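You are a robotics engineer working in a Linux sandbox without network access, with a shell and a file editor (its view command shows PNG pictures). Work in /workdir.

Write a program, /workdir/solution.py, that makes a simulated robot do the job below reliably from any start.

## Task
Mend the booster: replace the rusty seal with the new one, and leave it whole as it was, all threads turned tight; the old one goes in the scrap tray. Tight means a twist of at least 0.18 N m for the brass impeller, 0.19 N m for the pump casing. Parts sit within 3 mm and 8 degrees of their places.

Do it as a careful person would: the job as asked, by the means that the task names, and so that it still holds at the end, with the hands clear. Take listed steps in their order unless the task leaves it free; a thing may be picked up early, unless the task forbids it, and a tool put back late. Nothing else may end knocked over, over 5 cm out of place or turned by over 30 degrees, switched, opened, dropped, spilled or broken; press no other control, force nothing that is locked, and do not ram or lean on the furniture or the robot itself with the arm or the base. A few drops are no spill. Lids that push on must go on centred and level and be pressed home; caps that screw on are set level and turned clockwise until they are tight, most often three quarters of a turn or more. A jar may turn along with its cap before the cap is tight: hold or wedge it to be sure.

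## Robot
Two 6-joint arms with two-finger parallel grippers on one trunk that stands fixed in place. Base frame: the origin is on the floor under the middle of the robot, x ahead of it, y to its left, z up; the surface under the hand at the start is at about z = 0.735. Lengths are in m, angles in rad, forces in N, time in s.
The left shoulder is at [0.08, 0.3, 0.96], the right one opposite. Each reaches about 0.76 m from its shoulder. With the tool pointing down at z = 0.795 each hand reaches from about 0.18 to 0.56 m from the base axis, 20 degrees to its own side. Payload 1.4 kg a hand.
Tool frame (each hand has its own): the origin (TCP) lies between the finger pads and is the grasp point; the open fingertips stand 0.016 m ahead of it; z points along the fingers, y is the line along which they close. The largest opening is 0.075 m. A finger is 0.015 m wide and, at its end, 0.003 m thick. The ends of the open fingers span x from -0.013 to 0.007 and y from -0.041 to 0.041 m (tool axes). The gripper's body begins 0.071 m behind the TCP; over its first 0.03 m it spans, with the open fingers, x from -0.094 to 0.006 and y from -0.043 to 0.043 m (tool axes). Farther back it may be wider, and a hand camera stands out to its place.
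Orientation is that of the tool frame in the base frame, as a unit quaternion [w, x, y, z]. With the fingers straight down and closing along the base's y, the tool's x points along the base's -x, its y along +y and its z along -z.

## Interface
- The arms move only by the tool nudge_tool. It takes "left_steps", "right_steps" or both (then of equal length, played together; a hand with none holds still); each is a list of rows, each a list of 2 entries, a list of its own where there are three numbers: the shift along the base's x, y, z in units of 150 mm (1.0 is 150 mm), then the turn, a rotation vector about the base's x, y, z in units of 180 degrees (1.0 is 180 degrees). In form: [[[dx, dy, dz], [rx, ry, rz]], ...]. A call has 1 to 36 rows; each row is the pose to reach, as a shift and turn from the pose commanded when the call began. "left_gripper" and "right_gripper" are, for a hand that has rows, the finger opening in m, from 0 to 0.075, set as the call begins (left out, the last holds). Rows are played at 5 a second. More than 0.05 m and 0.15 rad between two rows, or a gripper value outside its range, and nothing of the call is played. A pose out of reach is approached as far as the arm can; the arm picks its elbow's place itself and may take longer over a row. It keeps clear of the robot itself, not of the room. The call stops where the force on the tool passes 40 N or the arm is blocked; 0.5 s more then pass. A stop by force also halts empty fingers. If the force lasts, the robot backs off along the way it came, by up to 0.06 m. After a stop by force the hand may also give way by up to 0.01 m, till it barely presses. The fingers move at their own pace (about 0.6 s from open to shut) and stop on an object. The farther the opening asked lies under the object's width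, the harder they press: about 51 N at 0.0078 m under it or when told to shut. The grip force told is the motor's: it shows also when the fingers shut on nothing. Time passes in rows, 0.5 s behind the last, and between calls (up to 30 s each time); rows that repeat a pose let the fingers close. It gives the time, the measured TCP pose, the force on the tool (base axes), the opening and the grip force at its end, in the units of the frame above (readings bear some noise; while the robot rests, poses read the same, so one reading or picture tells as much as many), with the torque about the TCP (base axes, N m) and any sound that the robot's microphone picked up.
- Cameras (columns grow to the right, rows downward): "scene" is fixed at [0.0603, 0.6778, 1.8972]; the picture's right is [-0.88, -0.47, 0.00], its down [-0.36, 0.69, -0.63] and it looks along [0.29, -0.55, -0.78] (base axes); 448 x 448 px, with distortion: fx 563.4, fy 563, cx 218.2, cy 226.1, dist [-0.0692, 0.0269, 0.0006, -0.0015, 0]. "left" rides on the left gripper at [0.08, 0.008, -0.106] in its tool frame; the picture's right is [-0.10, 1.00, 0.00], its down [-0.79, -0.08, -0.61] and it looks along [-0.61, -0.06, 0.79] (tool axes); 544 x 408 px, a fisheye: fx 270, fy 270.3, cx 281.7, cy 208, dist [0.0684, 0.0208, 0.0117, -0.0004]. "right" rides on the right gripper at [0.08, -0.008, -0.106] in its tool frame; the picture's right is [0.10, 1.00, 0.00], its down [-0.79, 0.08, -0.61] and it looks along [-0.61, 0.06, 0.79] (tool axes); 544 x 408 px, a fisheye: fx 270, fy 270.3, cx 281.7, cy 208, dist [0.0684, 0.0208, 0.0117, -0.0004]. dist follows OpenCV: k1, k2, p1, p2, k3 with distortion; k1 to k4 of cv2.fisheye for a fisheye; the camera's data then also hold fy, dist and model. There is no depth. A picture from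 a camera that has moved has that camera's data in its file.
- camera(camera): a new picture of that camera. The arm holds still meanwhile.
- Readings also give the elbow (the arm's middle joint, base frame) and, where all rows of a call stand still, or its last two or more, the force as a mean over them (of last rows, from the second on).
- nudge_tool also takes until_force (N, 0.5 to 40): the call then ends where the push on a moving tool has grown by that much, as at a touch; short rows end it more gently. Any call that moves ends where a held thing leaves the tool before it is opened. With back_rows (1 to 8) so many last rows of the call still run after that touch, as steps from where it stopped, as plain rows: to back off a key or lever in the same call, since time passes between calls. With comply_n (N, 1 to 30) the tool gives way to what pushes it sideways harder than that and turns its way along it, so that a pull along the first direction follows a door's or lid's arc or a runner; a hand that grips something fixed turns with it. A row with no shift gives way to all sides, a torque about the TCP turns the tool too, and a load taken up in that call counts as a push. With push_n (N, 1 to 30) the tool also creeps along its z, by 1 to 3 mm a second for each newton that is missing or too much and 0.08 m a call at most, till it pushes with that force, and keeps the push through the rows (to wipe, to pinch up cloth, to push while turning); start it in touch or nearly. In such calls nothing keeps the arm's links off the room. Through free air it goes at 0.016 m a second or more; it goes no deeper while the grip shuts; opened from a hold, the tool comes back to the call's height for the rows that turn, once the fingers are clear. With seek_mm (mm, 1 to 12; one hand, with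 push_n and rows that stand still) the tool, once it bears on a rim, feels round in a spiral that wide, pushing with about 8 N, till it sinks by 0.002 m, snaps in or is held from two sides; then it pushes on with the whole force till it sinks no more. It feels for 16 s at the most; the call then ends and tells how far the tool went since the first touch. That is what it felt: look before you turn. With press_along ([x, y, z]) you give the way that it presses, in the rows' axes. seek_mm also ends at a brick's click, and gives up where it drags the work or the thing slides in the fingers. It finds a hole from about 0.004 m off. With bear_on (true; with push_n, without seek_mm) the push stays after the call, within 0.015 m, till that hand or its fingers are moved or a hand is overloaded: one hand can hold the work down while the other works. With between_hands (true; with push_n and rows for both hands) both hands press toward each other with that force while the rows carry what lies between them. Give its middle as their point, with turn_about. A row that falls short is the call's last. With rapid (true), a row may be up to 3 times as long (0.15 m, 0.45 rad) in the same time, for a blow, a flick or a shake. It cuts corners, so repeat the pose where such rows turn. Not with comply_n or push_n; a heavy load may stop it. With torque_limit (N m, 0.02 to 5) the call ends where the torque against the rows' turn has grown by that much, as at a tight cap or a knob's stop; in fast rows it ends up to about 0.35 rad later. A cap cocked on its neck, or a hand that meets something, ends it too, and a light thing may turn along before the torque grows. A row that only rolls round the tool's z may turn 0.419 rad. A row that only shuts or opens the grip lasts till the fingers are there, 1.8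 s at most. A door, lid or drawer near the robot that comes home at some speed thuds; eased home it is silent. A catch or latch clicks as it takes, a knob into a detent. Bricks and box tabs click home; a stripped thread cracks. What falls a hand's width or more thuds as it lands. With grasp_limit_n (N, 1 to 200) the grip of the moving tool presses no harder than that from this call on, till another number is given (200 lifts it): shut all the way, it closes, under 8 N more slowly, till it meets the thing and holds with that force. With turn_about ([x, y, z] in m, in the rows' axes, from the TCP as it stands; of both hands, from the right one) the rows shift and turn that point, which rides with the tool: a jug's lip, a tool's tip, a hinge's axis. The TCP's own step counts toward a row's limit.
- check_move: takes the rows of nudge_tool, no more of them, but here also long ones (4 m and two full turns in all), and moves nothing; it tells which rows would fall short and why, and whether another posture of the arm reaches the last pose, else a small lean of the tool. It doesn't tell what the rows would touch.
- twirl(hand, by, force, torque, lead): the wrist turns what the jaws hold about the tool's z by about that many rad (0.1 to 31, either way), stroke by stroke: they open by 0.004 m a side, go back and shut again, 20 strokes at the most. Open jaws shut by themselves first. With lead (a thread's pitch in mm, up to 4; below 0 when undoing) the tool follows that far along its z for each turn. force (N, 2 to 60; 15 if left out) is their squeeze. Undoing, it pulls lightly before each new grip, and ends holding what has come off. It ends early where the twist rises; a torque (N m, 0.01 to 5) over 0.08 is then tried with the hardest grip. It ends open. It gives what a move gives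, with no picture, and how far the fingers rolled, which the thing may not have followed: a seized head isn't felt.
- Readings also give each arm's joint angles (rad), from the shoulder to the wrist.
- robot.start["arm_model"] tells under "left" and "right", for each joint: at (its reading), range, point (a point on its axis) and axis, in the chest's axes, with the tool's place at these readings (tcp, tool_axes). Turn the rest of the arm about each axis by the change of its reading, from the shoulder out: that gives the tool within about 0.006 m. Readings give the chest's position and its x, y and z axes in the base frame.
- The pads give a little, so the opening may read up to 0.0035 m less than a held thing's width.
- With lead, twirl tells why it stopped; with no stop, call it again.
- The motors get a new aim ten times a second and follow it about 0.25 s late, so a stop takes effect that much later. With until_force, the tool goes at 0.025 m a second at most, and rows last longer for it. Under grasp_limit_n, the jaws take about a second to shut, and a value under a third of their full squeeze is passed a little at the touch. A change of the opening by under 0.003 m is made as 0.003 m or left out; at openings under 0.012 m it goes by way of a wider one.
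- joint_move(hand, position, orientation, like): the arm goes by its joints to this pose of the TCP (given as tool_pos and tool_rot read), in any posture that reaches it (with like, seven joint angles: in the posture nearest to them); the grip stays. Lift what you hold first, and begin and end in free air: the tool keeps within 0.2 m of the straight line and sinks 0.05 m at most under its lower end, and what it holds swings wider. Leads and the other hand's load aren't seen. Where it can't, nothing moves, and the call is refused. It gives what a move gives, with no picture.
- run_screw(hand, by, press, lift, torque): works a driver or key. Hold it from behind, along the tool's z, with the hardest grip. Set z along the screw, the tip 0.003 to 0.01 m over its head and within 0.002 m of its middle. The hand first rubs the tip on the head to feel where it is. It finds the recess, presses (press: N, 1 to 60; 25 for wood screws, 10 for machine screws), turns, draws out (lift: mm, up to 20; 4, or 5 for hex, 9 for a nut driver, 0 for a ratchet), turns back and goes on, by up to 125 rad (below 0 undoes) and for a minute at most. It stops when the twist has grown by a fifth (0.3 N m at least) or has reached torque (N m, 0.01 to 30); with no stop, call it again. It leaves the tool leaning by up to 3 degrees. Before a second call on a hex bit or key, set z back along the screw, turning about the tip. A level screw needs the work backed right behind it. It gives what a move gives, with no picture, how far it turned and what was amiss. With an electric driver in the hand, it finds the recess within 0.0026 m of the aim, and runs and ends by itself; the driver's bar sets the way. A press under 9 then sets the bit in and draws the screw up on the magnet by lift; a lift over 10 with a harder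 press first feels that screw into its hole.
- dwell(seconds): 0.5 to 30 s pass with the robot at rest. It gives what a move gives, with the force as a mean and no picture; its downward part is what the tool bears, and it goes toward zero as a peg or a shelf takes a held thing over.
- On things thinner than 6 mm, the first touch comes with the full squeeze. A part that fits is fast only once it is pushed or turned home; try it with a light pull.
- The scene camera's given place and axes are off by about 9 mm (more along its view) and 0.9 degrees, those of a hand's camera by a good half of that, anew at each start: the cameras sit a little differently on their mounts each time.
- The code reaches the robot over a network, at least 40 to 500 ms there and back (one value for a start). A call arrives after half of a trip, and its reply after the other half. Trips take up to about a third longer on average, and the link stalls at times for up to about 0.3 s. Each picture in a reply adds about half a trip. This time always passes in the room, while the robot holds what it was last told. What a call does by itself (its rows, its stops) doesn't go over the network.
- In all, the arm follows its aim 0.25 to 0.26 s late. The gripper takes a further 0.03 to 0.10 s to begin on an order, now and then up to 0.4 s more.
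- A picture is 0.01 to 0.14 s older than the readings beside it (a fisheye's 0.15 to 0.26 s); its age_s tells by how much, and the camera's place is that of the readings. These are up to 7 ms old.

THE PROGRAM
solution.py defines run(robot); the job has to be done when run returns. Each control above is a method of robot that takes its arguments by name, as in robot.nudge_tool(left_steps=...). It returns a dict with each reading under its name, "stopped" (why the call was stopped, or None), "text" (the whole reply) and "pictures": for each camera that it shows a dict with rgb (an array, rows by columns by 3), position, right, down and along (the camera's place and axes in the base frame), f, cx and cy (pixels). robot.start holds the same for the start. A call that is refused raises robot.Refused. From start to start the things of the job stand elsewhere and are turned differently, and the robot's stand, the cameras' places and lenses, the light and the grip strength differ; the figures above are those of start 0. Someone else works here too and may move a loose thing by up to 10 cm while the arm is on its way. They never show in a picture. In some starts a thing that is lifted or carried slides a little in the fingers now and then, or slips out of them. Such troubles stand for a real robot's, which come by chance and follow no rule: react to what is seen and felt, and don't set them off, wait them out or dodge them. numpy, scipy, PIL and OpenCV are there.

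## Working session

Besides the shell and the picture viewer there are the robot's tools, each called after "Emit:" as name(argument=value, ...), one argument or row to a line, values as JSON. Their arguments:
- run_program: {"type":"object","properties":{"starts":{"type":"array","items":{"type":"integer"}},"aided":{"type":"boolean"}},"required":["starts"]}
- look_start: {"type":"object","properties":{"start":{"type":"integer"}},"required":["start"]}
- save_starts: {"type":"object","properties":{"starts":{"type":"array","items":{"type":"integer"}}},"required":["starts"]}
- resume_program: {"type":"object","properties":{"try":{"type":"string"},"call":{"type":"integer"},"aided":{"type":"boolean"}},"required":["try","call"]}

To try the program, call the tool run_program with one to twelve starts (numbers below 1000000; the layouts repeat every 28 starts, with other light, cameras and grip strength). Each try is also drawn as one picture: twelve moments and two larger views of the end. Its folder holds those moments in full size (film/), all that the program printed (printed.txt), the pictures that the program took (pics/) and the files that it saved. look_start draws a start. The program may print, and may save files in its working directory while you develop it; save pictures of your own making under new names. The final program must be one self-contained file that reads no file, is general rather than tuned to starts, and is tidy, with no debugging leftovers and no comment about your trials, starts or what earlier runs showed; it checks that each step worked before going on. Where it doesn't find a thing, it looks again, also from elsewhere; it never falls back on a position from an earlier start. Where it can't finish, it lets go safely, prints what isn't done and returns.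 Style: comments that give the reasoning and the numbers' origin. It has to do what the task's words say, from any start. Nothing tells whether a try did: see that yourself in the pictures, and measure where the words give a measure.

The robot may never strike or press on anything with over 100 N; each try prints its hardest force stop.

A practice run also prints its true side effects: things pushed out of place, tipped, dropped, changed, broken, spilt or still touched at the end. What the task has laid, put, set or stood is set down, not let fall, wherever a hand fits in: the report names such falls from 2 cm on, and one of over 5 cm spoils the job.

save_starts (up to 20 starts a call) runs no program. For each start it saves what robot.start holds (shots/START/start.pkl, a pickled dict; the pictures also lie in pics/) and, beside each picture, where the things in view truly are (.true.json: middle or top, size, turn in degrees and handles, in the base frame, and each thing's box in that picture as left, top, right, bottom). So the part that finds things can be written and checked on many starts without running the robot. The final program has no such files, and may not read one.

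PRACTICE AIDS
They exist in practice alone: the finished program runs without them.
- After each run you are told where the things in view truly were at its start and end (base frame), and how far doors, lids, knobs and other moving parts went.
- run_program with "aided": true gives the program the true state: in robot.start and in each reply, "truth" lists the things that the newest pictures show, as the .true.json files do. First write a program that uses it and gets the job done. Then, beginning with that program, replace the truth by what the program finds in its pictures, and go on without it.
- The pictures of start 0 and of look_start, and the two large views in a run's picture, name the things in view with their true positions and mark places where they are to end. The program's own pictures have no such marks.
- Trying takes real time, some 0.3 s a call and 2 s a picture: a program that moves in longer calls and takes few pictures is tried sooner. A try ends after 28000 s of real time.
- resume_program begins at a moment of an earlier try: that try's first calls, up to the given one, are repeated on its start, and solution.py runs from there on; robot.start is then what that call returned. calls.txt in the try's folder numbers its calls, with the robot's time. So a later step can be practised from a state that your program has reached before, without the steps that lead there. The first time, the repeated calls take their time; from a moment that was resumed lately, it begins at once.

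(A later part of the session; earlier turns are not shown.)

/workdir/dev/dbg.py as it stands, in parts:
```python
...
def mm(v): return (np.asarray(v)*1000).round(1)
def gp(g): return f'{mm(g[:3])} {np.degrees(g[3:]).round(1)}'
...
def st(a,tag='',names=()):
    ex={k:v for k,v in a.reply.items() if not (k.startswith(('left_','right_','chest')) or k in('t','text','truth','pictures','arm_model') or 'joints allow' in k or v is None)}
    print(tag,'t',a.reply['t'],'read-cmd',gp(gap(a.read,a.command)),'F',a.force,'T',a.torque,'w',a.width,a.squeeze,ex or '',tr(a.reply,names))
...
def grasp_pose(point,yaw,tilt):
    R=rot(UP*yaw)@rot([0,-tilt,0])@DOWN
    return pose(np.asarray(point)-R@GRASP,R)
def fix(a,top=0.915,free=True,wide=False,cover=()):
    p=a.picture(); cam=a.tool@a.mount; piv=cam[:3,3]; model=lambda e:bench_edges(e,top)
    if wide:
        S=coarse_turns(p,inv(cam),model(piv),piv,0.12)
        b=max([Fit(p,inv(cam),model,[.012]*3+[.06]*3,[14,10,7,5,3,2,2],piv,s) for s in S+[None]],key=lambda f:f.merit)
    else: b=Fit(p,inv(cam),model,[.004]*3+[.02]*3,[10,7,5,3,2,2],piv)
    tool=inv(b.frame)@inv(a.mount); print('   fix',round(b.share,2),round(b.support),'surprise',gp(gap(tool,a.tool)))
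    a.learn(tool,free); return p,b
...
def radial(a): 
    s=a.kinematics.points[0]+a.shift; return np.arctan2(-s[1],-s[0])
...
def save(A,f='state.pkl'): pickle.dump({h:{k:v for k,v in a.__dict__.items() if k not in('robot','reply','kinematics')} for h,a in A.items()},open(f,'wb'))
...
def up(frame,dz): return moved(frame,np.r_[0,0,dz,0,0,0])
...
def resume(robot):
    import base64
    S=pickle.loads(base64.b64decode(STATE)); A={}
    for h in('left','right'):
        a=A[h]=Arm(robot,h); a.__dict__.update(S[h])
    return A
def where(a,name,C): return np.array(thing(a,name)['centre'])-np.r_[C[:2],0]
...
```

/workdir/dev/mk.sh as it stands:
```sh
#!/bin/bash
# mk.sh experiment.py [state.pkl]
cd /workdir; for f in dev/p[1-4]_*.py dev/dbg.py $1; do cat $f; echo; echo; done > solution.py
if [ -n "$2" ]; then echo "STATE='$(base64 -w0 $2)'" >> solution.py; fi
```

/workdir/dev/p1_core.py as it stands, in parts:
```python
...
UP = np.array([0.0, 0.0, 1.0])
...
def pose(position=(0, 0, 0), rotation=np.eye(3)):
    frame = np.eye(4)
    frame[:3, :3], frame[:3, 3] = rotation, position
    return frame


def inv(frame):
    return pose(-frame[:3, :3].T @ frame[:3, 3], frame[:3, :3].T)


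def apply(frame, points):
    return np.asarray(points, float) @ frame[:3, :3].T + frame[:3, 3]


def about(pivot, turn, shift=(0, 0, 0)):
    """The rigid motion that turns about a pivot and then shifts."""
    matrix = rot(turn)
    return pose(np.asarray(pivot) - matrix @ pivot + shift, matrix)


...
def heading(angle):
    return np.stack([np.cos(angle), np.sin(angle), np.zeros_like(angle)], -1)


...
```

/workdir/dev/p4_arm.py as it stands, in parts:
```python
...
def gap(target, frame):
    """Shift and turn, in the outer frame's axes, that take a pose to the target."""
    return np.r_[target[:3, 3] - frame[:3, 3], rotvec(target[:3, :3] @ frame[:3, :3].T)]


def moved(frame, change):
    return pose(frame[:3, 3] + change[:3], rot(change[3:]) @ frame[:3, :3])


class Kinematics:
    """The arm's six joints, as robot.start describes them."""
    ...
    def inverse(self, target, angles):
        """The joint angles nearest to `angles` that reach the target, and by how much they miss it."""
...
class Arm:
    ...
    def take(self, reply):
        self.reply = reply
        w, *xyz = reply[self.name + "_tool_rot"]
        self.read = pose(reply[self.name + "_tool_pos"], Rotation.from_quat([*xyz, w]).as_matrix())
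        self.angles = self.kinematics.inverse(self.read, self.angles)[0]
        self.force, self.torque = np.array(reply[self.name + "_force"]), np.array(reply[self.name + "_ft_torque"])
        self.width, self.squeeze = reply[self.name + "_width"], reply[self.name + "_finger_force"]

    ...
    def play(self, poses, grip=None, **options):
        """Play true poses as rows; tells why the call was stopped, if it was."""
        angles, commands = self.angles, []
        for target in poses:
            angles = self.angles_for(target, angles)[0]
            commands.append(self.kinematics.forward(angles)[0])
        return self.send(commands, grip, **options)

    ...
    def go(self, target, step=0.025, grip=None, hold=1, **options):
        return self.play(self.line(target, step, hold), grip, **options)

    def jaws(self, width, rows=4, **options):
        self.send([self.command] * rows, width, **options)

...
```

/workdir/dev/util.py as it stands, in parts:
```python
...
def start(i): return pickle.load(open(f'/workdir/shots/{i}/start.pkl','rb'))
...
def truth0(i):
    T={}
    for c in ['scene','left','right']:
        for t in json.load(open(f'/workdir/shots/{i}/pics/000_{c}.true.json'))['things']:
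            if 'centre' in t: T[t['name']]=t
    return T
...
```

```bash
cd /workdir; grep -v '  fix' $(ls -d runs/* | tail -1)/printed.txt | sed -e "s/{'stopped': \(.\{90\}\).*}/\1/" -e 's/booster pump body/body/' | cut -c1-250
```

```text
   settled [ 0.  -0.3  1.6] [ 0.  -0.1  0.2]
   settled [-0.6 -1.3  2.8] [-0.1 -0.1 -0.2]
down t 627.9 read-cmd [-0.   1.6  0.1] [-0.1  0.1  1.3] F [-3.1  0.7  0.3] T [ 0.   -0.03  0.04] w 0.0745 0.1  white diffuser [0.503, 0.169, 0.771] y-71.0 t0
shut t 630.7 read-cmd [-0.2  1.2  0.4] [0.2 0.1 1.2] F [-0.2 -0.2  0. ] T [-0.01 -0.03  0.02] w 0.0602 19.3  white diffuser [0.502, 0.168, 0.771] y-71.0 t0
hold [ 1.5 -2.1 14.4]
lift t 632.5 read-cmd [-1.8  1.6 -5.2] [0.3 0.8 1.2] F [-0.2  0.  -0.9] T [-0.02 -0.03  0.01] w 0.0602 19.6  white diffuser [0.5, 0.168, 0.795] y-71.0 t1
lift t 634.5 read-cmd [-1.1  2.3 -6.8] [0.4 1.1 1.1] F [-0.1 -0.5 -1.7] T [ 0.   -0.03  0.01] w 0.0602 19.6  white diffuser [0.498, 0.168, 0.913] y-71.0 t1
over t 637.1 read-cmd [-0.8  2.6 -0.1] [0.2 0.5 0.9] F [-2.5  1.3 -1.6] T [-0.03  0.01 -0.02] w 0.0602 18.7  white diffuser [0.431, 0.004, 0.92] y-88.0 t1
hold [ 2.  -0.2 13.6]
   settled [ 1.5 -0.1  2.8] [-0.2 -0.4 -0.1]
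over t 640.9 read-cmd [-0.2  2.6 -3.2] [0.3 0.7 1.6] F [-3.7  2.9 -1.6] T [-0.07 -0.04  0.03] w 0.0602 19.1  white diffuser [0.431, 0.0, 0.901] y-89.0 t1
down t 642.6 read-cmd [-1.   1.8 -0. ] [0.4 0.4 1.2] F [ 0.1 -1.3  0. ] T [0.02 0.04 0.02] w 0.0602 18.9  white diffuser [0.431, 0.0, 0.894] y-89.0 t0
down t 644.4 read-cmd [-0.2  1.   3.5] [0.1 0.2 1.2] F [ 0.3  0.3 -0.2] T [0.01 0.04 0.02] w 0.0602 19.4  white diffuser [0.432, -0.001, 0.888] y-89.0 t0
down t 646.2 read-cmd [-0.7  0.9  2.3] [0.2 0.3 1.2] F [-0.7  0.   0.2] T [-0.01  0.03  0.02] w 0.0602 19.6  white diffuser [0.431, -0.001, 0.877] y-89.0 t0
down t 648.0 read-cmd [-0.1  1.   5.6] [0.2 0.2 1.3] F [0.4 0.3 1.8] T [-0.07  0.03  0.04] w 0.0602 19.1  white diffuser [0.432, -0.001, 0.87] y-89.0 t0
down t 649.8 read-cmd [-0.1  1.2  8.4] [0.1 0.  1.2] F [ 1.2 -1.2  5. ] T [0.15 0.1  0.01] w 0.0602 19.3  white diffuser [0.432, -0.001, 0.863] y-89.0 t0
off t 653.4 read-cmd [ 0.4  1.3 -4.4] [0.4 0.4 1.1] F [ 0.3 -0.9  0.8] T [ 0.02  0.   -0.02] w 0.075 0.0  white diffuser [0.432, -0.001, 0.863] y-89.0 t0
   settled [-0.  -0.1  1.3] [-0.  -0.3 -0.2]
   settled [ 0.4 -0.1  1.5] [ 0.1  0.1 -0.4]
down t 665.1 read-cmd [ 0.4 -0.8  2.4] [-0.1 -0.3  0.9] F [ 1.2 -0.1  0.8] T [0.03 0.04 0.  ] w 0.0641 0.1  pump casing [0.499, 0.299, 0.783] y-31.0 t0
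shut t 667.5 read-cmd [-0.1 -0.8  2. ] [-0.1 -0.1  0.9] F [-0.6 -0.4  0.5] T [0.04 0.02 0.02] w 0.0398 51.4  pump casing [0.499, 0.298, 0.783] y-30.0 t0
hold [ 8.6 -1.  36.4]
lift t 669.3 read-cmd [-4.9 -1.1 -7.1] [-0.   1.4  0.9] F [-1.8 -0.1 -2. ] T [-0.05 -0.03 -0.03] w 0.0398 50.7  pump casing [0.493, 0.298, 0.803] y-30.0 t2
lift t 671.5 read-cmd [-3.1 -1.1 -8.4] [-0.1  1.5  0.8] F [-0.5 -0.1 -2.5] T [-0.01  0.01 -0.01] w 0.0398 50.7  pump casing [0.493, 0.298, 0.942] y-30.0 t2
over t 675.1 read-cmd [0. 0. 0.] [0. 0. 0.] F [-4.6  4.3 -4.2] T [ 0.   -0.01 -0.05] w 0.0398 50.5 {'left hand out of reach, approached as far as the arm can': 'row 13 (row 13: joint 4 at its end (1 is at the shoulder); short by 0.022 m and 0.035 rad
hold [ 8.1 -0.2 40. ]
   settled [-1.7 -2.5 12.5] [ 1.   0.9 -1. ]
over t 679.8 read-cmd [-0.2 -0.6 -5. ] [ 0.5 -0.4 -0. ] F [-5.1  4.1 -4.3] T [-0.03 -0.02  0.  ] w 0.0398 51.0  pump casing [0.432, -0.001, 0.916] y-14.0 t1
down t 681.6 read-cmd [-0.5  0.3 -2.9] [0.6 0.1 0.2] F [ 0.8  0.1 -0.6] T [-0.02  0.01 -0.02] w 0.0398 51.4  pump casing [0.446, -0.014, 0.918] y-14.0 t3
down t 683.4 read-cmd [-1.5  1.2  4.5] [ 0.4 -0.2  0.3] F [ 0.3 -1.1  3.2] T [0.1  0.11 0.04] w 0.0398 50.8  pump casing [0.446, -0.014, 0.917] y-14.0 t3
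down t 685.1 read-cmd [-2.2  2.1 14.1] [-0.1 -0.7  0.3] F [ 0.6 -1.3  5. ] T [0.16 0.19 0.02] w 0.0398 51.3  pump casing [0.445, -0.013, 0.917] y-14.0 t4
turn t 687.7 read-cmd [ -5.8 -12.6  32.1] [-4.3 -1.1  0.4] F [-5.5  0.3  7.7] T [0.14 0.22 0.07] w 0.0395 51.0  pump casing [0.426, -0.015, 0.918] y-73.0 t4 | body [0.439, 0.0, 0.808] y-90.0 t0
turn t 690.4 read-cmd [ -4.8 -13.5  34.8] [-5.  -0.6  0.7] F [-4.4  0.8 10.1] T [0.25 0.26 0.1 ] w 0.0395 51.2  pump casing [0.429, -0.018, 0.917] y-133.0 t3 | body [0.439, 0.0, 0.808] y-90.0 t0
open t 692.2 read-cmd [-4.6 -6.6 12.8] [-2.1  1.2  0.5] F [-0.2 -2.4  3.9] T [0.01 0.11 0.04] w 0.0647 0.3  pump casing [0.419, -0.015, 0.893] y-145.0 t29
turn t 701.0 read-cmd [ 0.6 -2.1  0. ] [-0.5 -0.1  0.3] F [-3.3  2.4 -1.7] T [-0.03  0.    0.02] w 0.0 35.1  pump casing [0.509, -0.163, 0.787] y-147.0 t137 | body [0.439, 0.0, 0.808] y-90.0 t0
turn t 703.6 read-cmd [ 1.4 -1.5  4.3] [-0.6  0.5  0.4] F [-0.5  0.3 -0.5] T [0.02 0.   0.03] w 0.0 34.8  pump casing [0.509, -0.163, 0.787] y-147.0 t137 | body [0.439, 0.0, 0.808] y-90.0 t0
open t 705.6 read-cmd [ 1.4 -1.6  2.2] [-0.6  0.5  0.3] F [ 0.2 -1.  -0.4] T [-0.01 -0.01 -0.02] w 0.0647 0.2  pump casing [0.509, -0.163, 0.787] y-147.0 t137
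turn t 714.6 read-cmd [ 1.2 -1.6 -0.3] [-0.5 -0.1  0.3] F [-1.3  0.8 -1.1] T [0.01 0.01 0.01] w 0.0 27.3  pump casing [0.509, -0.163, 0.787] y-147.0 t137 | body [0.439, 0.0, 0.808] y-90.0 t0
turn t 717.2 read-cmd [ 0.9 -0.3  4.3] [-0.3  0.2  0.6] F [-4.2  2.9 -1.5] T [ 0.   -0.04  0.03] w 0.0 27.2  pump casing [0.509, -0.163, 0.787] y-147.0 t137 | body [0.439, 0.0, 0.808] y-90.0 t0
open t 719.2 read-cmd [ 1.6 -1.5  3.6] [-0.5  0.5  0.1] F [0.5 0.2 0.5] T [0.01 0.01 0.03] w 0.0652 0.1  pump casing [0.509, -0.163, 0.787] y-147.0 t137
turn t 728.2 read-cmd [ 1.4 -1.4  0.4] [-0.6 -0.3  0.5] F [ 4.4 -3.5  1.5] T [0.01 0.06 0.05] w 0.0 37.2  pump casing [0.509, -0.163, 0.787] y-147.0 t137 | body [0.439, 0.0, 0.808] y-90.0 t0
turn t 730.9 read-cmd [ 1.8 -0.7  4.9] [-0.4  0.5  0.6] F [ 1.7 -1.7  0.9] T [0.02 0.04 0.05] w 0.0 36.4  pump casing [0.509, -0.163, 0.787] y-147.0 t137 | body [0.439, 0.0, 0.808] y-90.0 t0
open t 733.0 read-cmd [ 2.  -2.   3.5] [-0.8  0.4  0.1] F [0.7 1.2 0.2] T [ 0.07  0.02 -0.03] w 0.065 0.0  pump casing [0.509, -0.163, 0.787] y-147.0 t137
turn t 741.9 read-cmd [ 1.3 -1.2  0.4] [-0.3 -0.2  0.5] F [ 3.3 -3.1  0.6] T [0.07 0.08 0.07] w 0.0 37.2  pump casing [0.509, -0.163, 0.787] y-147.0 t137 | body [0.439, 0.0, 0.808] y-90.0 t0
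turn t 744.5 read-cmd [ 1.5 -1.2  4.4] [-0.6  0.1  0.4] F [ 2.8 -2.1  0.2] T [ 0.02 -0.03  0.05] w 0.0 37.2  pump casing [0.509, -0.163, 0.787] y-147.0 t137 | body [0.439, 0.0, 0.808] y-90.0 t0
open t 746.5 read-cmd [ 2.  -1.4  3.3] [-0.8  0.2  0.2] F [ 0.7 -0.6  0.4] T [0.03 0.02 0.04] w 0.065 0.0  pump casing [0.509, -0.163, 0.787] y-147.0 t137
turn t 755.7 read-cmd [ 0.7 -2.1 -0.1] [-0.4 -0.3  0.4] F [ 2.9 -1.7  1. ] T [0.06 0.02 0.02] w 0.0 38.4  pump casing [0.509, -0.163, 0.787] y-147.0 t137 | body [0.439, 0.0, 0.808] y-90.0 t0
turn t 758.3 read-cmd [-0.1 -1.3  3.7] [-0.7  0.3  0.2] F [-3.5  2.5 -1.3] T [-0.01  0.01  0.03] w 0.0 37.8  pump casing [0.509, -0.163, 0.787] y-147.0 t137 | body [0.439, 0.0, 0.808] y-90.0 t0
open t 760.3 read-cmd [ 2.1 -1.4  3.7] [-0.8  0.4  0.4] F [-1.8  1.1 -0.2] T [ 0.06 -0.03  0.  ] w 0.0647 0.1  pump casing [0.509, -0.163, 0.787] y-147.0 t137
turn t 769.1 read-cmd [ 1.4 -1.   0.7] [-0.7 -0.2  0.4] F [ 2.8 -1.2  0.5] T [ 0.04 -0.02  0.06] w 0.0 38.7  pump casing [0.509, -0.163, 0.787] y-147.0 t137 | body [0.439, 0.0, 0.808] y-90.0 t0
turn t 771.7 read-cmd [ 0.6 -1.6  3.6] [-0.5  0.6  0.4] F [-6.1  5.1 -1.9] T [-0.02  0.06  0.05] w 0.0 37.7  pump casing [0.509, -0.163, 0.787] y-147.0 t137 | body [0.439, 0.0, 0.808] y-90.0 t0
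open t 773.7 read-cmd [ 1.5 -1.6  4.1] [-0.7  0.3  0.4] F [-0.3  0.5 -0.5] T [-0.01 -0.02  0.  ] w 0.0647 0.0  pump casing [0.509, -0.163, 0.787] y-147.0 t137
turn t 782.5 read-cmd [ 1.2 -1.5  0.4] [-0.6 -0.1  0.6] F [-1.1  1.4 -0.5] T [-0.03 -0.05  0.01] w 0.0 37.3  pump casing [0.509, -0.163, 0.787] y-147.0 t137 | body [0.439, 0.0, 0.808] y-90.0 t0
turn t 785.1 read-cmd [ 0.8 -0.8  4. ] [-0.3  0.1  0.2] F [-0.7 -0.2  0.5] T [-0.01 -0.02  0.04] w 0.0 36.3  pump casing [0.509, -0.163, 0.787] y-147.0 t137 | body [0.439, 0.0, 0.808] y-90.0 t0
open t 787.1 read-cmd [ 2.  -1.9  3.6] [-0.7  0.3  0.3] F [ 0.3 -0.1  0.4] T [ 0.02 -0.01  0.05] w 0.065 0.0  pump casing [0.509, -0.163, 0.787] y-147.0 t137
0 yawlag 0.1 F [-1.5  0.9 -1. ] T [ 0.    0.03 -0.01] 0.0 39.7 [('pump c', -147.0, [0.509, -0.163, 0.787]), ('booste', -90.0, [0.439, 0.0, 0.808])]
1 yawlag 0.3 F [ 0.7 -0.4 -0.7] T [0.02 0.01 0.04] 0.0 39.3 [('pump c', -147.0, [0.509, -0.163, 0.787]), ('booste', -90.0, [0.439, 0.0, 0.808])]
2 yawlag 0.5 F [ 1.1 -0.4 -0.3] T [0.02 0.01 0.05] 0.0 39.7 [('pump c', -147.0, [0.509, -0.163, 0.787]), ('booste', -90.0, [0.439, 0.0, 0.808])]
3 yawlag 0.6 F [ 4.8 -4.9  1.7] T [0.04 0.   0.04] 0.0 39.2 [('pump c', -147.0, [0.509, -0.163, 0.787]), ('booste', -90.0, [0.439, 0.0, 0.808])]
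4 yawlag 0.5 F [ 0.4 -1.6  1.3] T [ 0.04 -0.01  0.03] 0.0 39.1 [('pump c', -147.0, [0.509, -0.163, 0.787]), ('booste', -90.0, [0.439, 0.0, 0.808])]
5 yawlag 0.2 F [ 0.7 -1.4  0.3] T [0.02 0.   0.02] 0.0 39.3 [('pump c', -147.0, [0.509, -0.163, 0.787]), ('booste', -90.0, [0.439, 0.0, 0.808])]
6 yawlag 0.4 F [ 2.3 -1.   0.6] T [0.03 0.   0.04] 0.0 38.9 [('pump c', -147.0, [0.509, -0.163, 0.787]), ('booste', -90.0, [0.439, 0.0, 0.808])]
7 yawlag 0.5 F [ 0.6  0.5 -0.7] T [ 0.01 -0.02 -0.01] 0.0 39.4 [('pump c', -147.0, [0.509, -0.163, 0.787]), ('booste', -90.0, [0.439, 0.0, 0.808])]
8 yawlag 0.1 F [-1.   0.6 -1.5] T [-0.01 -0.01  0.  ] 0.0 39.8 [('pump c', -147.0, [0.509, -0.163, 0.787]), ('booste', -90.0, [0.439, 0.0, 0.808])]
9 yawlag 0.3 F [ 0.7 -1.1  0.5] T [0.04 0.   0.02] 0.0 38.9 [('pump c', -147.0, [0.509, -0.163, 0.787]), ('booste', -90.0, [0.439, 0.0, 0.808])]
10 yawlag 0.4 F [ 0.9 -0.7  0.3] T [ 0.   -0.02  0.03] 0.0 39.6 [('pump c', -147.0, [0.509, -0.163, 0.787]), ('booste', -90.0, [0.439, 0.0, 0.808])]
11 yawlag 0.3 F [ 1.3 -0.7  1.2] T [0.01 0.   0.02] 0.0 39.3 [('pump c', -147.0, [0.509, -0.163, 0.787]), ('booste', -90.0, [0.439, 0.0, 0.808])]
12 yawlag 0.4 F [ 0.7 -0.7  0.2] T [ 0.04 -0.02  0.03] 0.0 39.6 [('pump c', -147.0, [0.509, -0.163, 0.787]), ('booste', -90.0, [0.439, 0.0, 0.808])]
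13 yawlag 0.3 F [-1.6  0.  -1.4] T [-0.01  0.01  0.03] 0.0 39.2 [('pump c', -147.0, [0.509, -0.163, 0.787]), ('booste', -90.0, [0.439, 0.0, 0.808])]
14 yawlag 0.5 F [-0.2 -0.8  0.7] T [ 0.01 -0.01  0.03] 0.0 39.3 [('pump c', -147.0, [0.509, -0.163, 0.787]), ('booste', -90.0, [0.439, 0.0, 0.808])]
15 yawlag 0.3 F [-0.1  0.5 -0.4] T [-0.01 -0.01  0.01] 0.0 39.3 [('pump c', -147.0, [0.509, -0.163, 0.787]), ('booste', -90.0, [0.439, 0.0, 0.808])]
```

```bash
cd /workdir; grep -o "out of reach.*" runs/013_start0/printed.txt | cut -c1-400 | head; cat > /tmp/k1.py <<'EOF'
exec(open('/workdir/dev/env.py').read()); exec(open('/workdir/dev/p4_arm.py').read()); exec(open('/workdir/dev/dbg.py').read())
s=start(0); K=Kinematics(s['arm_model']['left'],np.array(s['chest position'])); print(K.limits,K.points,K.axes,K.tool,K.home,sep='\n')
for i in range(28):
    T=truth0(i); s=start(i); c=T.get('pump casing',T.get('seal repair kit board'))['centre']; n=T.get('new seal',{}).get('centre'); t=T.get('scrap tray',{}).get('centre'); l=T.get('seal repair leaflet',{})
    print(i,c[:2],'seal',None if n is None else np.round(np.array(n)-c,3)[:2],'tray',None if t is None else np.round(np.array(t)-c,3)[:2],'leaflet',np.round(np.array(l['centre'])-c,3)[:2] if l else None,l.get('yaw'),s['chest position'],s['left_tool_pos'],[k for k in T if k not in('new seal','pump casing','scrap tray','booster pump body','seal repair kit board','seal repair leaflet')])
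EOF
python3 /tmp/k1.py
```

```text
out of reach, approached as far as the arm can': 'row 13 (row 13: joint 4 at its end (1 is at the shoulder); short by 0.022 m and 0.035 rad)'} pump casing [0.435, 0.024, 0.942] y-14.0 t1
[[-2.5831  3.0194]
 [-1.5359  2.0595]
 [ 0.0349  3.0543]
 [-1.5359  1.5359]
 [ 0.0349  3.1067]
 [-2.0595  2.0595]]
[[0.06   0.3    0.919 ]
 [0.08   0.2999 0.9599]
 [0.1977 0.2995 1.1962]
 [0.4412 0.2986 1.1306]
 [0.4796 0.2985 1.056 ]
 [0.4395 0.2985 1.0213]]
[[ 0.      0.     -1.    ]
 [ 0.0035  1.      0.    ]
 [ 0.0035  1.      0.    ]
 [ 0.0035  1.      0.    ]
 [ 0.9999 -0.0035 -0.0154]
 [ 0.0154  0.004   0.9999]]
[[-0.9999  0.0078 -0.0154  0.3935]
 [ 0.0078  1.     -0.004   0.2984]
 [ 0.0154 -0.0041 -0.9999  0.891 ]
 [ 0.      0.      0.      1.    ]]
[ 0.0035  0.462   1.6123  1.0826  1.5668 -0.0044]
0 [0.432, 0.0] seal [-0.034  0.193] tray [ 0.07  -0.255] leaflet [ 0.312 -0.038] -91.0 [0.0, 0.0, 0.9599] [0.3934, 0.2984, 0.8913] []
1 [0.432, -0.05] seal [-0.052  0.12 ] tray [ 0.07  -0.255] leaflet [ 0.352 -0.087] -74.0 [0.0002, -0.0001, 0.96] [0.3966, 0.2996, 0.8839] []
2 [0.382, 0.05] seal [-0.101  0.164] tray [ 0.07  -0.255] leaflet [0.361 0.057] -86.0 [0.0, -0.0001, 0.96] [0.3991, 0.2977, 0.8843] ['brass impeller']
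3 [0.432, 0.05] seal [-0.016  0.234] tray [ 0.07  -0.255] leaflet None None [-0.0003, 0.0001, 0.9599] [0.3974, 0.301, 0.8833] []
4 [0.432, 0.0] seal [-0.129  0.211] tray [ 0.07  -0.255] leaflet [ 0.346 -0.093] -74.0 [0.0002, -0.0001, 0.96] [0.3972, 0.2997, 0.8842] []
5 [0.432, -0.1] seal [-0.098  0.197] tray [ 0.07  -0.255] leaflet None None [-0.0, -0.0, 0.9599] [0.3971, 0.301, 0.884] ['brass impeller']
6 [0.382, -0.05] seal [-0.106  0.163] tray [ 0.07  -0.255] leaflet [0.316 0.07 ] -81.0 [0.0001, -0.0001, 0.96] [0.3972, 0.2983, 0.884] ['brass impeller']
7 [0.432, 0.0] seal [0.031 0.154] tray [ 0.07  -0.255] leaflet None None [-0.0001, -0.0002, 0.96] [0.3973, 0.2997, 0.8842] ['white diffuser', 'brass impeller']
8 [0.332, -0.1] seal [-0.062  0.133] tray [ 0.07  -0.255] leaflet [ 0.345 -0.023] -80.0 [0.0001, 0.0002, 0.9601] [0.3982, 0.2987, 0.8854] []
9 [0.482, 0.05] seal [-0.143  0.191] tray [ 0.07  -0.255] leaflet [0.305 0.121] -91.0 [0.0, 0.0002, 0.9601] [0.3977, 0.2993, 0.8841] []
10 [0.432, -0.1] seal [-0.133  0.225] tray [ 0.07  -0.255] leaflet [ 0.359 -0.087] -88.0 [0.0001, 0.0002, 0.9601] [0.3962, 0.3005, 0.8836] []
11 [0.432, -0.05] seal [-0.139  0.097] tray [ 0.07  -0.255] leaflet None None [-0.0, 0.0001, 0.9602] [0.3926, 0.3004, 0.8893] ['brass impeller']
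12 [0.482, 0.1] seal [-0.13  0.16] tray [ 0.07  -0.255] leaflet None None [0.0002, -0.0001, 0.96] [0.3977, 0.3024, 0.8901] []
13 [0.432, 0.0] seal [-0.147  0.133] tray [ 0.07  -0.255] leaflet [ 0.34  -0.087] -88.0 [-0.0, 0.0001, 0.96] [0.3934, 0.2986, 0.887] []
14 [0.382, -0.05] seal [-0.035  0.214] tray [ 0.07  -0.255] leaflet [0.378 0.005] -110.0 [-0.0, 0.0001, 0.96] [0.393, 0.2982, 0.8913] []
15 [0.482, 0.05] seal [0.002 0.212] tray [ 0.07  -0.255] leaflet None None [0.0001, -0.0001, 0.96] [0.4001, 0.2996, 0.8838] []
16 [0.382, 0.05] seal [-0.02   0.163] tray [ 0.07  -0.255] leaflet [0.377 0.077] -77.0 [-0.0001, -0.0002, 0.9601] [0.3931, 0.3021, 0.8883] ['brass impeller']
17 [0.382, 0.05] seal [-0.008  0.125] tray [ 0.07  -0.255] leaflet [0.33  0.017] -77.0 [0.0001, -0.0, 0.9602] [0.3937, 0.3003, 0.8901] ['white diffuser', 'brass impeller']
18 [0.382, 0.05] seal [-0.113  0.026] tray [ 0.07  -0.255] leaflet [ 0.364 -0.03 ] -91.0 [0.0001, -0.0, 0.96] [0.3979, 0.3008, 0.8846] ['brass impeller']
19 [0.432, -0.05] seal [0.008 0.2  ] tray [ 0.07  -0.255] leaflet None None [0.0, -0.0001, 0.96] [0.3974, 0.2994, 0.8834] []
20 [0.382, 0.05] seal [-0.091  0.246] tray [ 0.07  -0.255] leaflet [ 0.289 -0.007] -88.0 [0.0001, 0.0001, 0.9601] [0.3987, 0.2993, 0.8834] []
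21 [0.382, -0.05] seal [-0.15   0.183] tray [ 0.07  -0.255] leaflet None None [0.0001, -0.0, 0.9601] [0.3971, 0.3007, 0.8835] ['brass impeller']
22 [0.432, 0.0] seal [-0.046  0.194] tray [ 0.07  -0.255] leaflet None None [0.0001, -0.0002, 0.9601] [0.3945, 0.2967, 0.8844] []
23 [0.382, 0.1] seal [-0.001  0.181] tray [ 0.07  -0.255] leaflet [ 0.349 -0.068] -103.0 [0.0, -0.0, 0.96] [0.3977, 0.301, 0.8845] ['brass impeller']
24 [0.482, -0.1] seal [-0.079  0.23 ] tray [ 0.07  -0.255] leaflet None None [0.0, 0.0001, 0.9601] [0.3931, 0.3012, 0.8876] []
25 [0.432, -0.1] seal [-0.015  0.162] tray [ 0.07  -0.255] leaflet [ 0.349 -0.057] -96.0 [-0.0, 0.0, 0.9599] [0.3974, 0.3026, 0.8841] ['white diffuser', 'brass impeller']
26 [0.382, 0.05] seal [-0.022  0.124] tray [ 0.07  -0.255] leaflet [ 0.358 -0.001] -105.0 [-0.0001, -0.0001, 0.9599] [0.3968, 0.3021, 0.8839] []
27 [0.432, -0.05] seal [0.031 0.094] tray [ 0.07  -0.255] leaflet None None [0.0001, 0.0001, 0.96] [0.3973, 0.3002, 0.8836] []
```

```bash
cd /workdir; cat > /tmp/k2.py <<'EOF'
exec(open('/workdir/dev/env.py').read()); exec(open('/workdir/dev/p4_arm.py').read()); exec(open('/workdir/dev/dbg.py').read())
s=start(0); K=Kinematics(s['arm_model']['left'],np.array(s['chest position']))
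marg=np.array([.03,.03,.12,.09,.09,.09])
def ok(q,miss): return miss<1e-3 and (q>K.limits[:,0]+marg).all() and (q<K.limits[:,1]-marg).all()
def rng(r,z,T):
    p=np.array([0.06+r,0.3,z]); q0,m=K.inverse(grasp_pose(p,0,np.radians(T)),K.home)
    if not ok(q0,m): return '   -- '
    q=q0
    for y in range(5,180,5):
        q,m=K.inverse(grasp_pose(p,np.radians(y),np.radians(T)),q)
        if not ok(q,m): break
    return '  %3d '%(y-5)
for z in(0.76,0.82,0.86,0.91,0.95,0.98):
    print('z',z,'  r:',*['%5.2f '%r for r in np.arange(0.15,0.66,0.03)],sep='')
    for T in(0,10,15,20,25,30,35,40,50):
        print('   T%2d     '%T,*[rng(r,z,T) for r in np.arange(0.15,0.66,0.03)],sep='')
print(sorted({(round(np.hypot(c[0]-.06,.3-abs(c[1])),3),round(np.hypot(c[0]-.06,.3+abs(c[1])),3),c[0],c[1]) for c in [truth0(i)['pump casing']['centre'] for i in range(28)]}))
EOF
python3 /tmp/k2.py
```

```text
z0.76  r: 0.15  0.18  0.21  0.24  0.27  0.30  0.33  0.36  0.39  0.42  0.45  0.48  0.51  0.54  0.57  0.60  0.63 
   T 0       125   125   120   120   120   120   115   115   115   115   115   115    --    --    --    --    -- 
   T10       115   115   115   115   110   110   110   110   110   110   110   110   110    --    --    --    -- 
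   T15       110   110   110   110   110   110   110   110   110   110   110   110   110    75    --    --    -- 
   T20        --   105   105   105   105   105   105   105   105   105   105   105   105    80    35    --    -- 
   T25        --    --   100   100   100   100   105   105   105   105   105   105   100    80    55    10    -- 
   T30        --    --    --    95    95   100   100   100   100   100   100   100    95    80    60    40    -- 
   T35        --    --    --    90    95    95    95    95    95   100   100   100    95    80    65    50    25 
   T40        --    --    --    --    90    90    90    95    95    95    95    95    90    80    70    55    40 
   T50        --    --    --    --    --    85    85    85    85    90    90    90    85    80    70    60    50 
z0.82  r: 0.15  0.18  0.21  0.24  0.27  0.30  0.33  0.36  0.39  0.42  0.45  0.48  0.51  0.54  0.57  0.60  0.63 
   T 0       125   125   120   120   120   120   115   115   115   115   115   115    --    --    --    --    -- 
   T10       115   115   115   115   110   110   110   110   110   110   110   110   110    --    --    --    -- 
   T15       110   110   110   110   110   110   110   110   110   110   110   110   100    50    --    --    -- 
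   T20       100   105   105   105   105   105   105   105   105   105   105   105    95    65    10    --    -- 
   T25        95   100   100   100   100   100   105   105   105   105   105   105    90    70    45    --    -- 
   T30        --    90    95    95    95   100   100   100   100   100   100   100    90    75    55    30    -- 
   T35        --    --    90    90    95    95    95    95    95   100   100    95    85    75    60    45    20 
   T40        --    --    --    85    90    90    90    95    95    95    95    95    85    75    65    50    35 
   T50        --    --    --    --    --    85    85    85    85    90    90    90    85    75    70    60    50 
z0.86  r: 0.15  0.18  0.21  0.24  0.27  0.30  0.33  0.36  0.39  0.42  0.45  0.48  0.51  0.54  0.57  0.60  0.63 
   T 0       125   125   120   120   120   120   115   115   115   115   115    --    --    --    --    --    -- 
   T10       115   115   115   115   110   110   110   110   110   110   110   110    70    --    --    --    -- 
   T15       110   110   110   110   110   110   110   110   110   110   110   110    80    --    --    --    -- 
   T20       100   105   105   105   105   105   105   105   105   105   105   100    80    55    --    --    -- 
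   T25        95   100   100   100   100   100   105   105   105   105   105    95    80    65    35    --    -- 
   T30        90    90    95    95    95   100   100   100   100   100   100    90    80    70    50    20    -- 
   T35        80    85    90    90    95    95    95    95    95   100    95    90    80    70    55    40    -- 
   T40        75    80    85    85    90    90    90    95    95    95    95    90    80    70    60    50    30 
   T50        --    --    --    --    80    85    85    85    85    90    90    85    80    75    65    55    45 
z0.91  r: 0.15  0.18  0.21  0.24  0.27  0.30  0.33  0.36  0.39  0.42  0.45  0.48  0.51  0.54  0.57  0.60  0.63 
   T 0       125   125   120   120   120   120   115   115   115   115    --    --    --    --    --    --    -- 
   T10       115   115   115   115   110   110   110   110   110   110   110    70    --    --    --    --    -- 
   T15       110   110   110   110   110   110   110   110   110   110   100    80    40    --    --    --    -- 
   T20       100   105   105   105   105   105   105   105   105   105    95    80    60    20    --    --    -- 
   T25        95   100   100   100   100   100   105   105   105   100    90    80    70    50    --    --    -- 
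   T30        90    90    95    95    95   100   100   100   100    95    90    80    70    55    35    --    -- 
   T35        80    85    90    90    95    95    95    95    95    90    85    80    75    65    45    25    -- 
   T40        75    80    85    85    90    90    90    95    95    90    85    80    75    65    55    40    15 
   T50        60    70    75    75    80    85    85    85    85    85    80    80    75    70    60    50    40 
z0.95  r: 0.15  0.18  0.21  0.24  0.27  0.30  0.33  0.36  0.39  0.42  0.45  0.48  0.51  0.54  0.57  0.60  0.63 
   T 0       125   125   120   120   120   120   115   115   115    --    --    --    --    --    --    --    -- 
   T10       115   115   115   115   110   110   110   110   110    95    60    --    --    --    --    --    -- 
   T15       110   110   110   110   110   110   110   110   105    90    75    45    --    --    --    --    -- 
   T20       100   105   105   105   105   105   105   105    95    90    75    60    35    --    --    --    -- 
   T25        90   100   100   100   100   100   105   100    95    85    80    70    55    25    --    --    -- 
   T30        85    90    95    95    95   100   100    95    90    85    80    70    60    45    10    --    -- 
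   T35        75    85    90    90    95    95    95    90    85    85    80    75    65    55    35    --    -- 
   T40        70    80    85    85    90    90    90    90    85    80    80    75    70    60    45    30    -- 
   T50        55    70    75    75    80    85    85    85    80    80    75    75    70    65    55    45    35 
z0.98  r: 0.15  0.18  0.21  0.24  0.27  0.30  0.33  0.36  0.39  0.42  0.45  0.48  0.51  0.54  0.57  0.60  0.63 
   T 0        85   125   120   120   120   120   115    --    --    --    --    --    --    --    --    --    -- 
   T10        80    95   110   115   110   110   110    95    80    50    --    --    --    --    --    --    -- 
   T15        80    90   100   105   105   105   100    90    80    65    45    --    --    --    --    --    -- 
   T20        75    85    90    95    95    95    95    90    80    70    60    45    --    --    --    --    -- 
   T25        70    80    85    90    90    90    90    85    80    75    65    55    40    --    --    --    -- 
   T30        65    75    85    85    90    90    85    85    80    75    70    60    50    30    --    --    -- 
   T35        60    70    80    85    85    85    85    80    80    75    70    65    60    45    25    --    -- 
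   T40        55    65    75    80    80    80    80    80    80    75    75    70    60    55    40    15    -- 
   T50        40    60    70    75    75    80    80    80    75    75    75    70    65    60    55    40    30 
[(np.float64(0.338), np.float64(0.484), 0.332, -0.1), (np.float64(0.379), np.float64(0.514), 0.382, 0.1), (np.float64(0.408), np.float64(0.476), 0.382, -0.05), (np.float64(0.408), np.float64(0.476), 0.382, 0.05), (np.float64(0.422), np.float64(0.546), 0.432, -0.1), (np.float64(0.448), np.float64(0.511), 0.432, -0.05), (np.float64(0.448), np.float64(0.511), 0.432, 0.05), (np.float64(0.467), np.float64(0.581), 0.482, -0.1), (np.float64(0.467), np.float64(0.581), 0.482, 0.1), (np.float64(0.478), np.float64(0.478), 0.432, 0.0), (np.float64(0.49), np.float64(0.548), 0.482, 0.05)]
```

```bash
cd /workdir; grep -n -B1 -A2 -E " 671.5 | 640.9 " runs/013_start0/calls.txt; grep -E -B1 -A1 " 446.0 | 445.9 " runs/010_start0/calls.txt;  grep -E -B1 -A1 " 487.2 " runs/011_start0/calls.txt; cat >> dev/dbg.py <<'EOF'
def rejoin(robot,h,top):
    A=resume(robot); a=A[h]; a.take(robot.start); a.command=a.read; fix(a,top); return A,a
def refine(a,target,n=4,tol=0.0004):
    for k in range(n):
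        miss=gap(target,a.tool)
        if np.linalg.norm(miss[:2])<tol and abs(miss[2])<0.002: break
        aim=moved(a.aim,miss); side=np.cross(UP,heading(np.array(radial(a))))
        w=np.r_[side*0.6+UP,0,0,0]
        a.play([moved(aim,w*s) for s in (0.005,0.005,-0.004,-0.004,0.003,0.003,-0.002,-0.002,0.001,0.001,0,0)])
        print('     refine',gp(gap(target,a.tool)))
EOF
cat > /tmp/e8.py <<'EOF'
def run(robot):
    T=np.radians(22); D=np.radians; C=[0.432,0]
    A,a=rejoin(robot,'left',0.89); y0=radial(a); N=('casing',)
    y=D(-20)
    a.go(grasp_pose([0,0,0.975],y,T)); fix(a,0.99); st(a,'over',N)
    hold=apply(inv(a.tool),where(a,'casing',C)); print('hold',mm(hold))
    def at(z,y): R=grasp_pose([0,0,0],y,T)[:3,:3]; return pose(UP*z-R@hold,R)
    a.go(at(0.93,y)); fix(a,0.97); refine(a,at(0.93,y)); fix(a,0.97); st(a,'over',N)
    for z in range(8):
        s=a.go(up(a.aim,-0.01),0.003); fix(a,0.96,False); st(a,'down',N)
        if gap(a.read,a.command)[2]>0.008: break
    save(A)
    z=0.879; first=True
    for k in range(8):
        for j in range(2):
            s=a.play([at(z,y-D(40 if first else 60)*(j+i/9)) for i in range(1,10)],torque_limit=0.25); fix(a,0.92,False); a.rest*=0; st(a,'turn',N+('body',))
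            if s: break
        if s: break
        z-=0.0008
        a.jaws(0.065); fix(a,0.92); st(a,'open',N)
        e=y-D(80 if first else 120); first=False; y=e+D(120)
        a.play([at(z+0.003,y-D(120)*(1-i/17)) for i in range(0,18)]); fix(a,0.92)
        a.jaws(0)
        if a.width<0.03: return
    save(A,'state2.pkl')
    base=a.aim
    for k in range(0,16):
        t=about([0,0,0],UP*D(-1.5*k))@base
        a.play([t]*4)
        r=robot.camera(camera='left'); 
        print(k,'yawlag %.1f'%np.degrees(gap(a.read,a.command)[5]),'F',a.force,'T',a.torque,a.width,a.squeeze,[(t['name'][:6],t['yaw'],t['centre']) for t in r['truth'] if 'centre' in t and ('casing' in t['name'] or 'body' in t['name'])])
        if 'crack' in a.reply['text']: print(a.reply['text'][:1500]); break
EOF
dev/mk.sh /tmp/e8.py runs/013_start0/state.pkl
```

```text
455-455 639.8 s camera
456:456 640.9 s nudge_tool
457-457 641.0 s camera
458-458 642.6 s nudge_tool
--
486-486 669.4 s camera
487:487 671.5 s nudge_tool
488-488 671.6 s camera
489-489 675.1 s nudge_tool
293 444.9 s camera
294 446.0 s nudge_tool
295 446.1 s camera
340 486.1 s camera
341 487.2 s nudge_tool
342 487.3 s camera
```

Emit:
resume_program(
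  try="013_start0",
  call=487,
  aided=true,
)

```text
start 0: the program ran to its end; ended at 803 s after 109 calls; force stops 0; side effects: bp casing is still touched; picture: runs/014_start0/film.png
truly, at the start (base frame, m): new seal middle [0.398, 0.193, 0.757], turned 146.0 degrees; pump casing middle [0.432, 0.0, 0.876], turned -90.0 degrees; scrap tray top [0.502, -0.255, 0.751], turned -90.0 degrees; scrap tray middle [0.502, -0.255, 0.759], turned -90.0 degrees; booster pump body middle [0.439, 0.0, 0.808], turned -90.0 degrees; seal repair kit board middle [0.432, 0.0, 0.757], turned -90.0 degrees; seal repair leaflet middle [0.744, -0.038, 0.868], turned -91.0 degrees
truly, at the end (base frame, m): pump casing middle [0.432, 0.0, 0.876], turned -51.0 degrees; rusty seal middle [0.503, -0.254, 0.761], turned -126.0 degrees; scrap tray top [0.502, -0.255, 0.751], turned -90.0 degrees; booster pump body middle [0.439, 0.0, 0.808], turned -90.0 degrees; seal repair kit board middle [0.432, 0.0, 0.757], turned -90.0 degrees; scrap tray middle [0.502, -0.255, 0.759], turned -90.0 degrees; seal repair leaflet middle [0.744, -0.038, 0.868], turned -91.0 degrees
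 by the amount asked; the commanded pose is now the measured one'} pump casing [0.432, 0.0, 0.876] y-40.0 t0 | booster pump body [0.439, 0.0, 0.808] y-90.0 t0
0 yawlag -0.0 F [-2.1  0.7 -0.8] T [ 0.06  0.03 -0.13] 0.0392 51.2 [('pump c', -40.0, [0.432, 0.0, 0.876]), ('booste', -90.0, [0.439, 0.0, 0.808])]
1 yawlag 1.4 F [ 1.4 -0.9  0. ] T [0.03 0.03 0.04] 0.0392 50.6 [('pump c', -40.0, [0.432, 0.0, 0.876]), ('booste', -90.0, [0.439, 0.0, 0.808])]
2 yawlag 2.4 F [ 2.2 -1.2  0.3] T [0.13 0.22 0.25] 0.0392 50.4 [('pump c', -40.0, [0.432, 0.0, 0.876]), ('booste', -90.0, [0.439, 0.0, 0.808])]
3 yawlag 2.7 F [ 0.5 -1.5  0.7] T [-0.04 -0.08  0.25] 0.0392 50.4 [('pump c', -42.0, [0.432, 0.0, 0.876]), ('booste', -90.0, [0.439, 0.0, 0.808])]
4 yawlag 3.0 F [ 0.9 -2.3  0.6] T [0.14 0.2  0.31] 0.0392 50.7 [('pump c', -43.0, [0.432, 0.0, 0.876]), ('booste', -90.0, [0.439, 0.0, 0.808])]
5 yawlag 3.0 F [-0.1 -2.  -0.8] T [ 0.19 -0.08  0.26] 0.0392 51.1 [('pump c', -44.0, [0.432, 0.0, 0.876]), ('booste', -90.0, [0.439, 0.0, 0.808])]
6 yawlag 3.0 F [ 0.6 -1.4  1.7] T [0.14 0.   0.31] 0.0392 51.1 [('pump c', -46.0, [0.432, 0.0, 0.876]), ('booste', -90.0, [0.439, 0.0, 0.808])]
7 yawlag 3.1 F [-0.3 -1.4  1.1] T [ 0.07 -0.1   0.32] 0.0392 50.8 [('pump c', -47.0, [0.432, 0.0, 0.876]), ('booste', -90.0, [0.439, 0.0, 0.808])]
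8 yawlag 3.0 F [ 1.3 -1.6  0.6] T [0.17 0.11 0.29] 0.0392 50.2 [('pump c', -49.0, [0.432, 0.0, 0.876]), ('booste', -90.0, [0.439, 0.0, 0.808])]
9 yawlag 3.0 F [ 0.2 -1.4 -0.3] T [0.16 0.12 0.32] 0.0392 50.1 [('pump c', -50.0, [0.432, 0.0, 0.876]), ('booste', -90.0, [0.439, 0.0, 0.808])]
10 yawlag 3.6 F [-0.7 -0.9  0. ] T [ 0.17 -0.11  0.54] 0.0392 51.0 [('pump c', -51.0, [0.432, 0.0, 0.876]), ('booste', -90.0, [0.439, 0.0, 0.808])]
11 yawlag 4.7 F [-0.9 -1.6 -0.2] T [ 0.36 -0.09  0.7 ] 0.0392 50.6 [('pump c', -51.0, [0.432, 0.0, 0.876]), ('booste', -90.0, [0.439, 0.0, 0.808])]
12 yawlag 5.8 F [-0.3 -2.6  0. ] T [ 0.23 -0.13  0.79] 0.0392 50.6 [('pump c', -51.0, [0.432, 0.0, 0.876]), ('booste', -90.0, [0.439, 0.0, 0.808])]
13 yawlag 6.6 F [-0.1 -3.5  0.7] T [ 0.25 -0.07  0.97] 0.0392 50.4 [('pump c', -51.0, [0.432, 0.0, 0.876]), ('booste', -90.0, [0.439, 0.0, 0.808])]
14 yawlag 7.9 F [-1.7 -2.1 -0.4] T [ 0.27 -0.18  1.16] 0.0392 50.8 [('pump c', -51.0, [0.432, 0.0, 0.876]), ('booste', -90.0, [0.439, 0.0, 0.808])]
15 yawlag 8.6 F [-1.5 -2.3  0.1] T [ 0.29 -0.22  1.34] 0.0392 51.4 [('pump c', -51.0, [0.432, 0.0, 0.876]), ('booste', -90.0, [0.439, 0.0, 0.808])]
```

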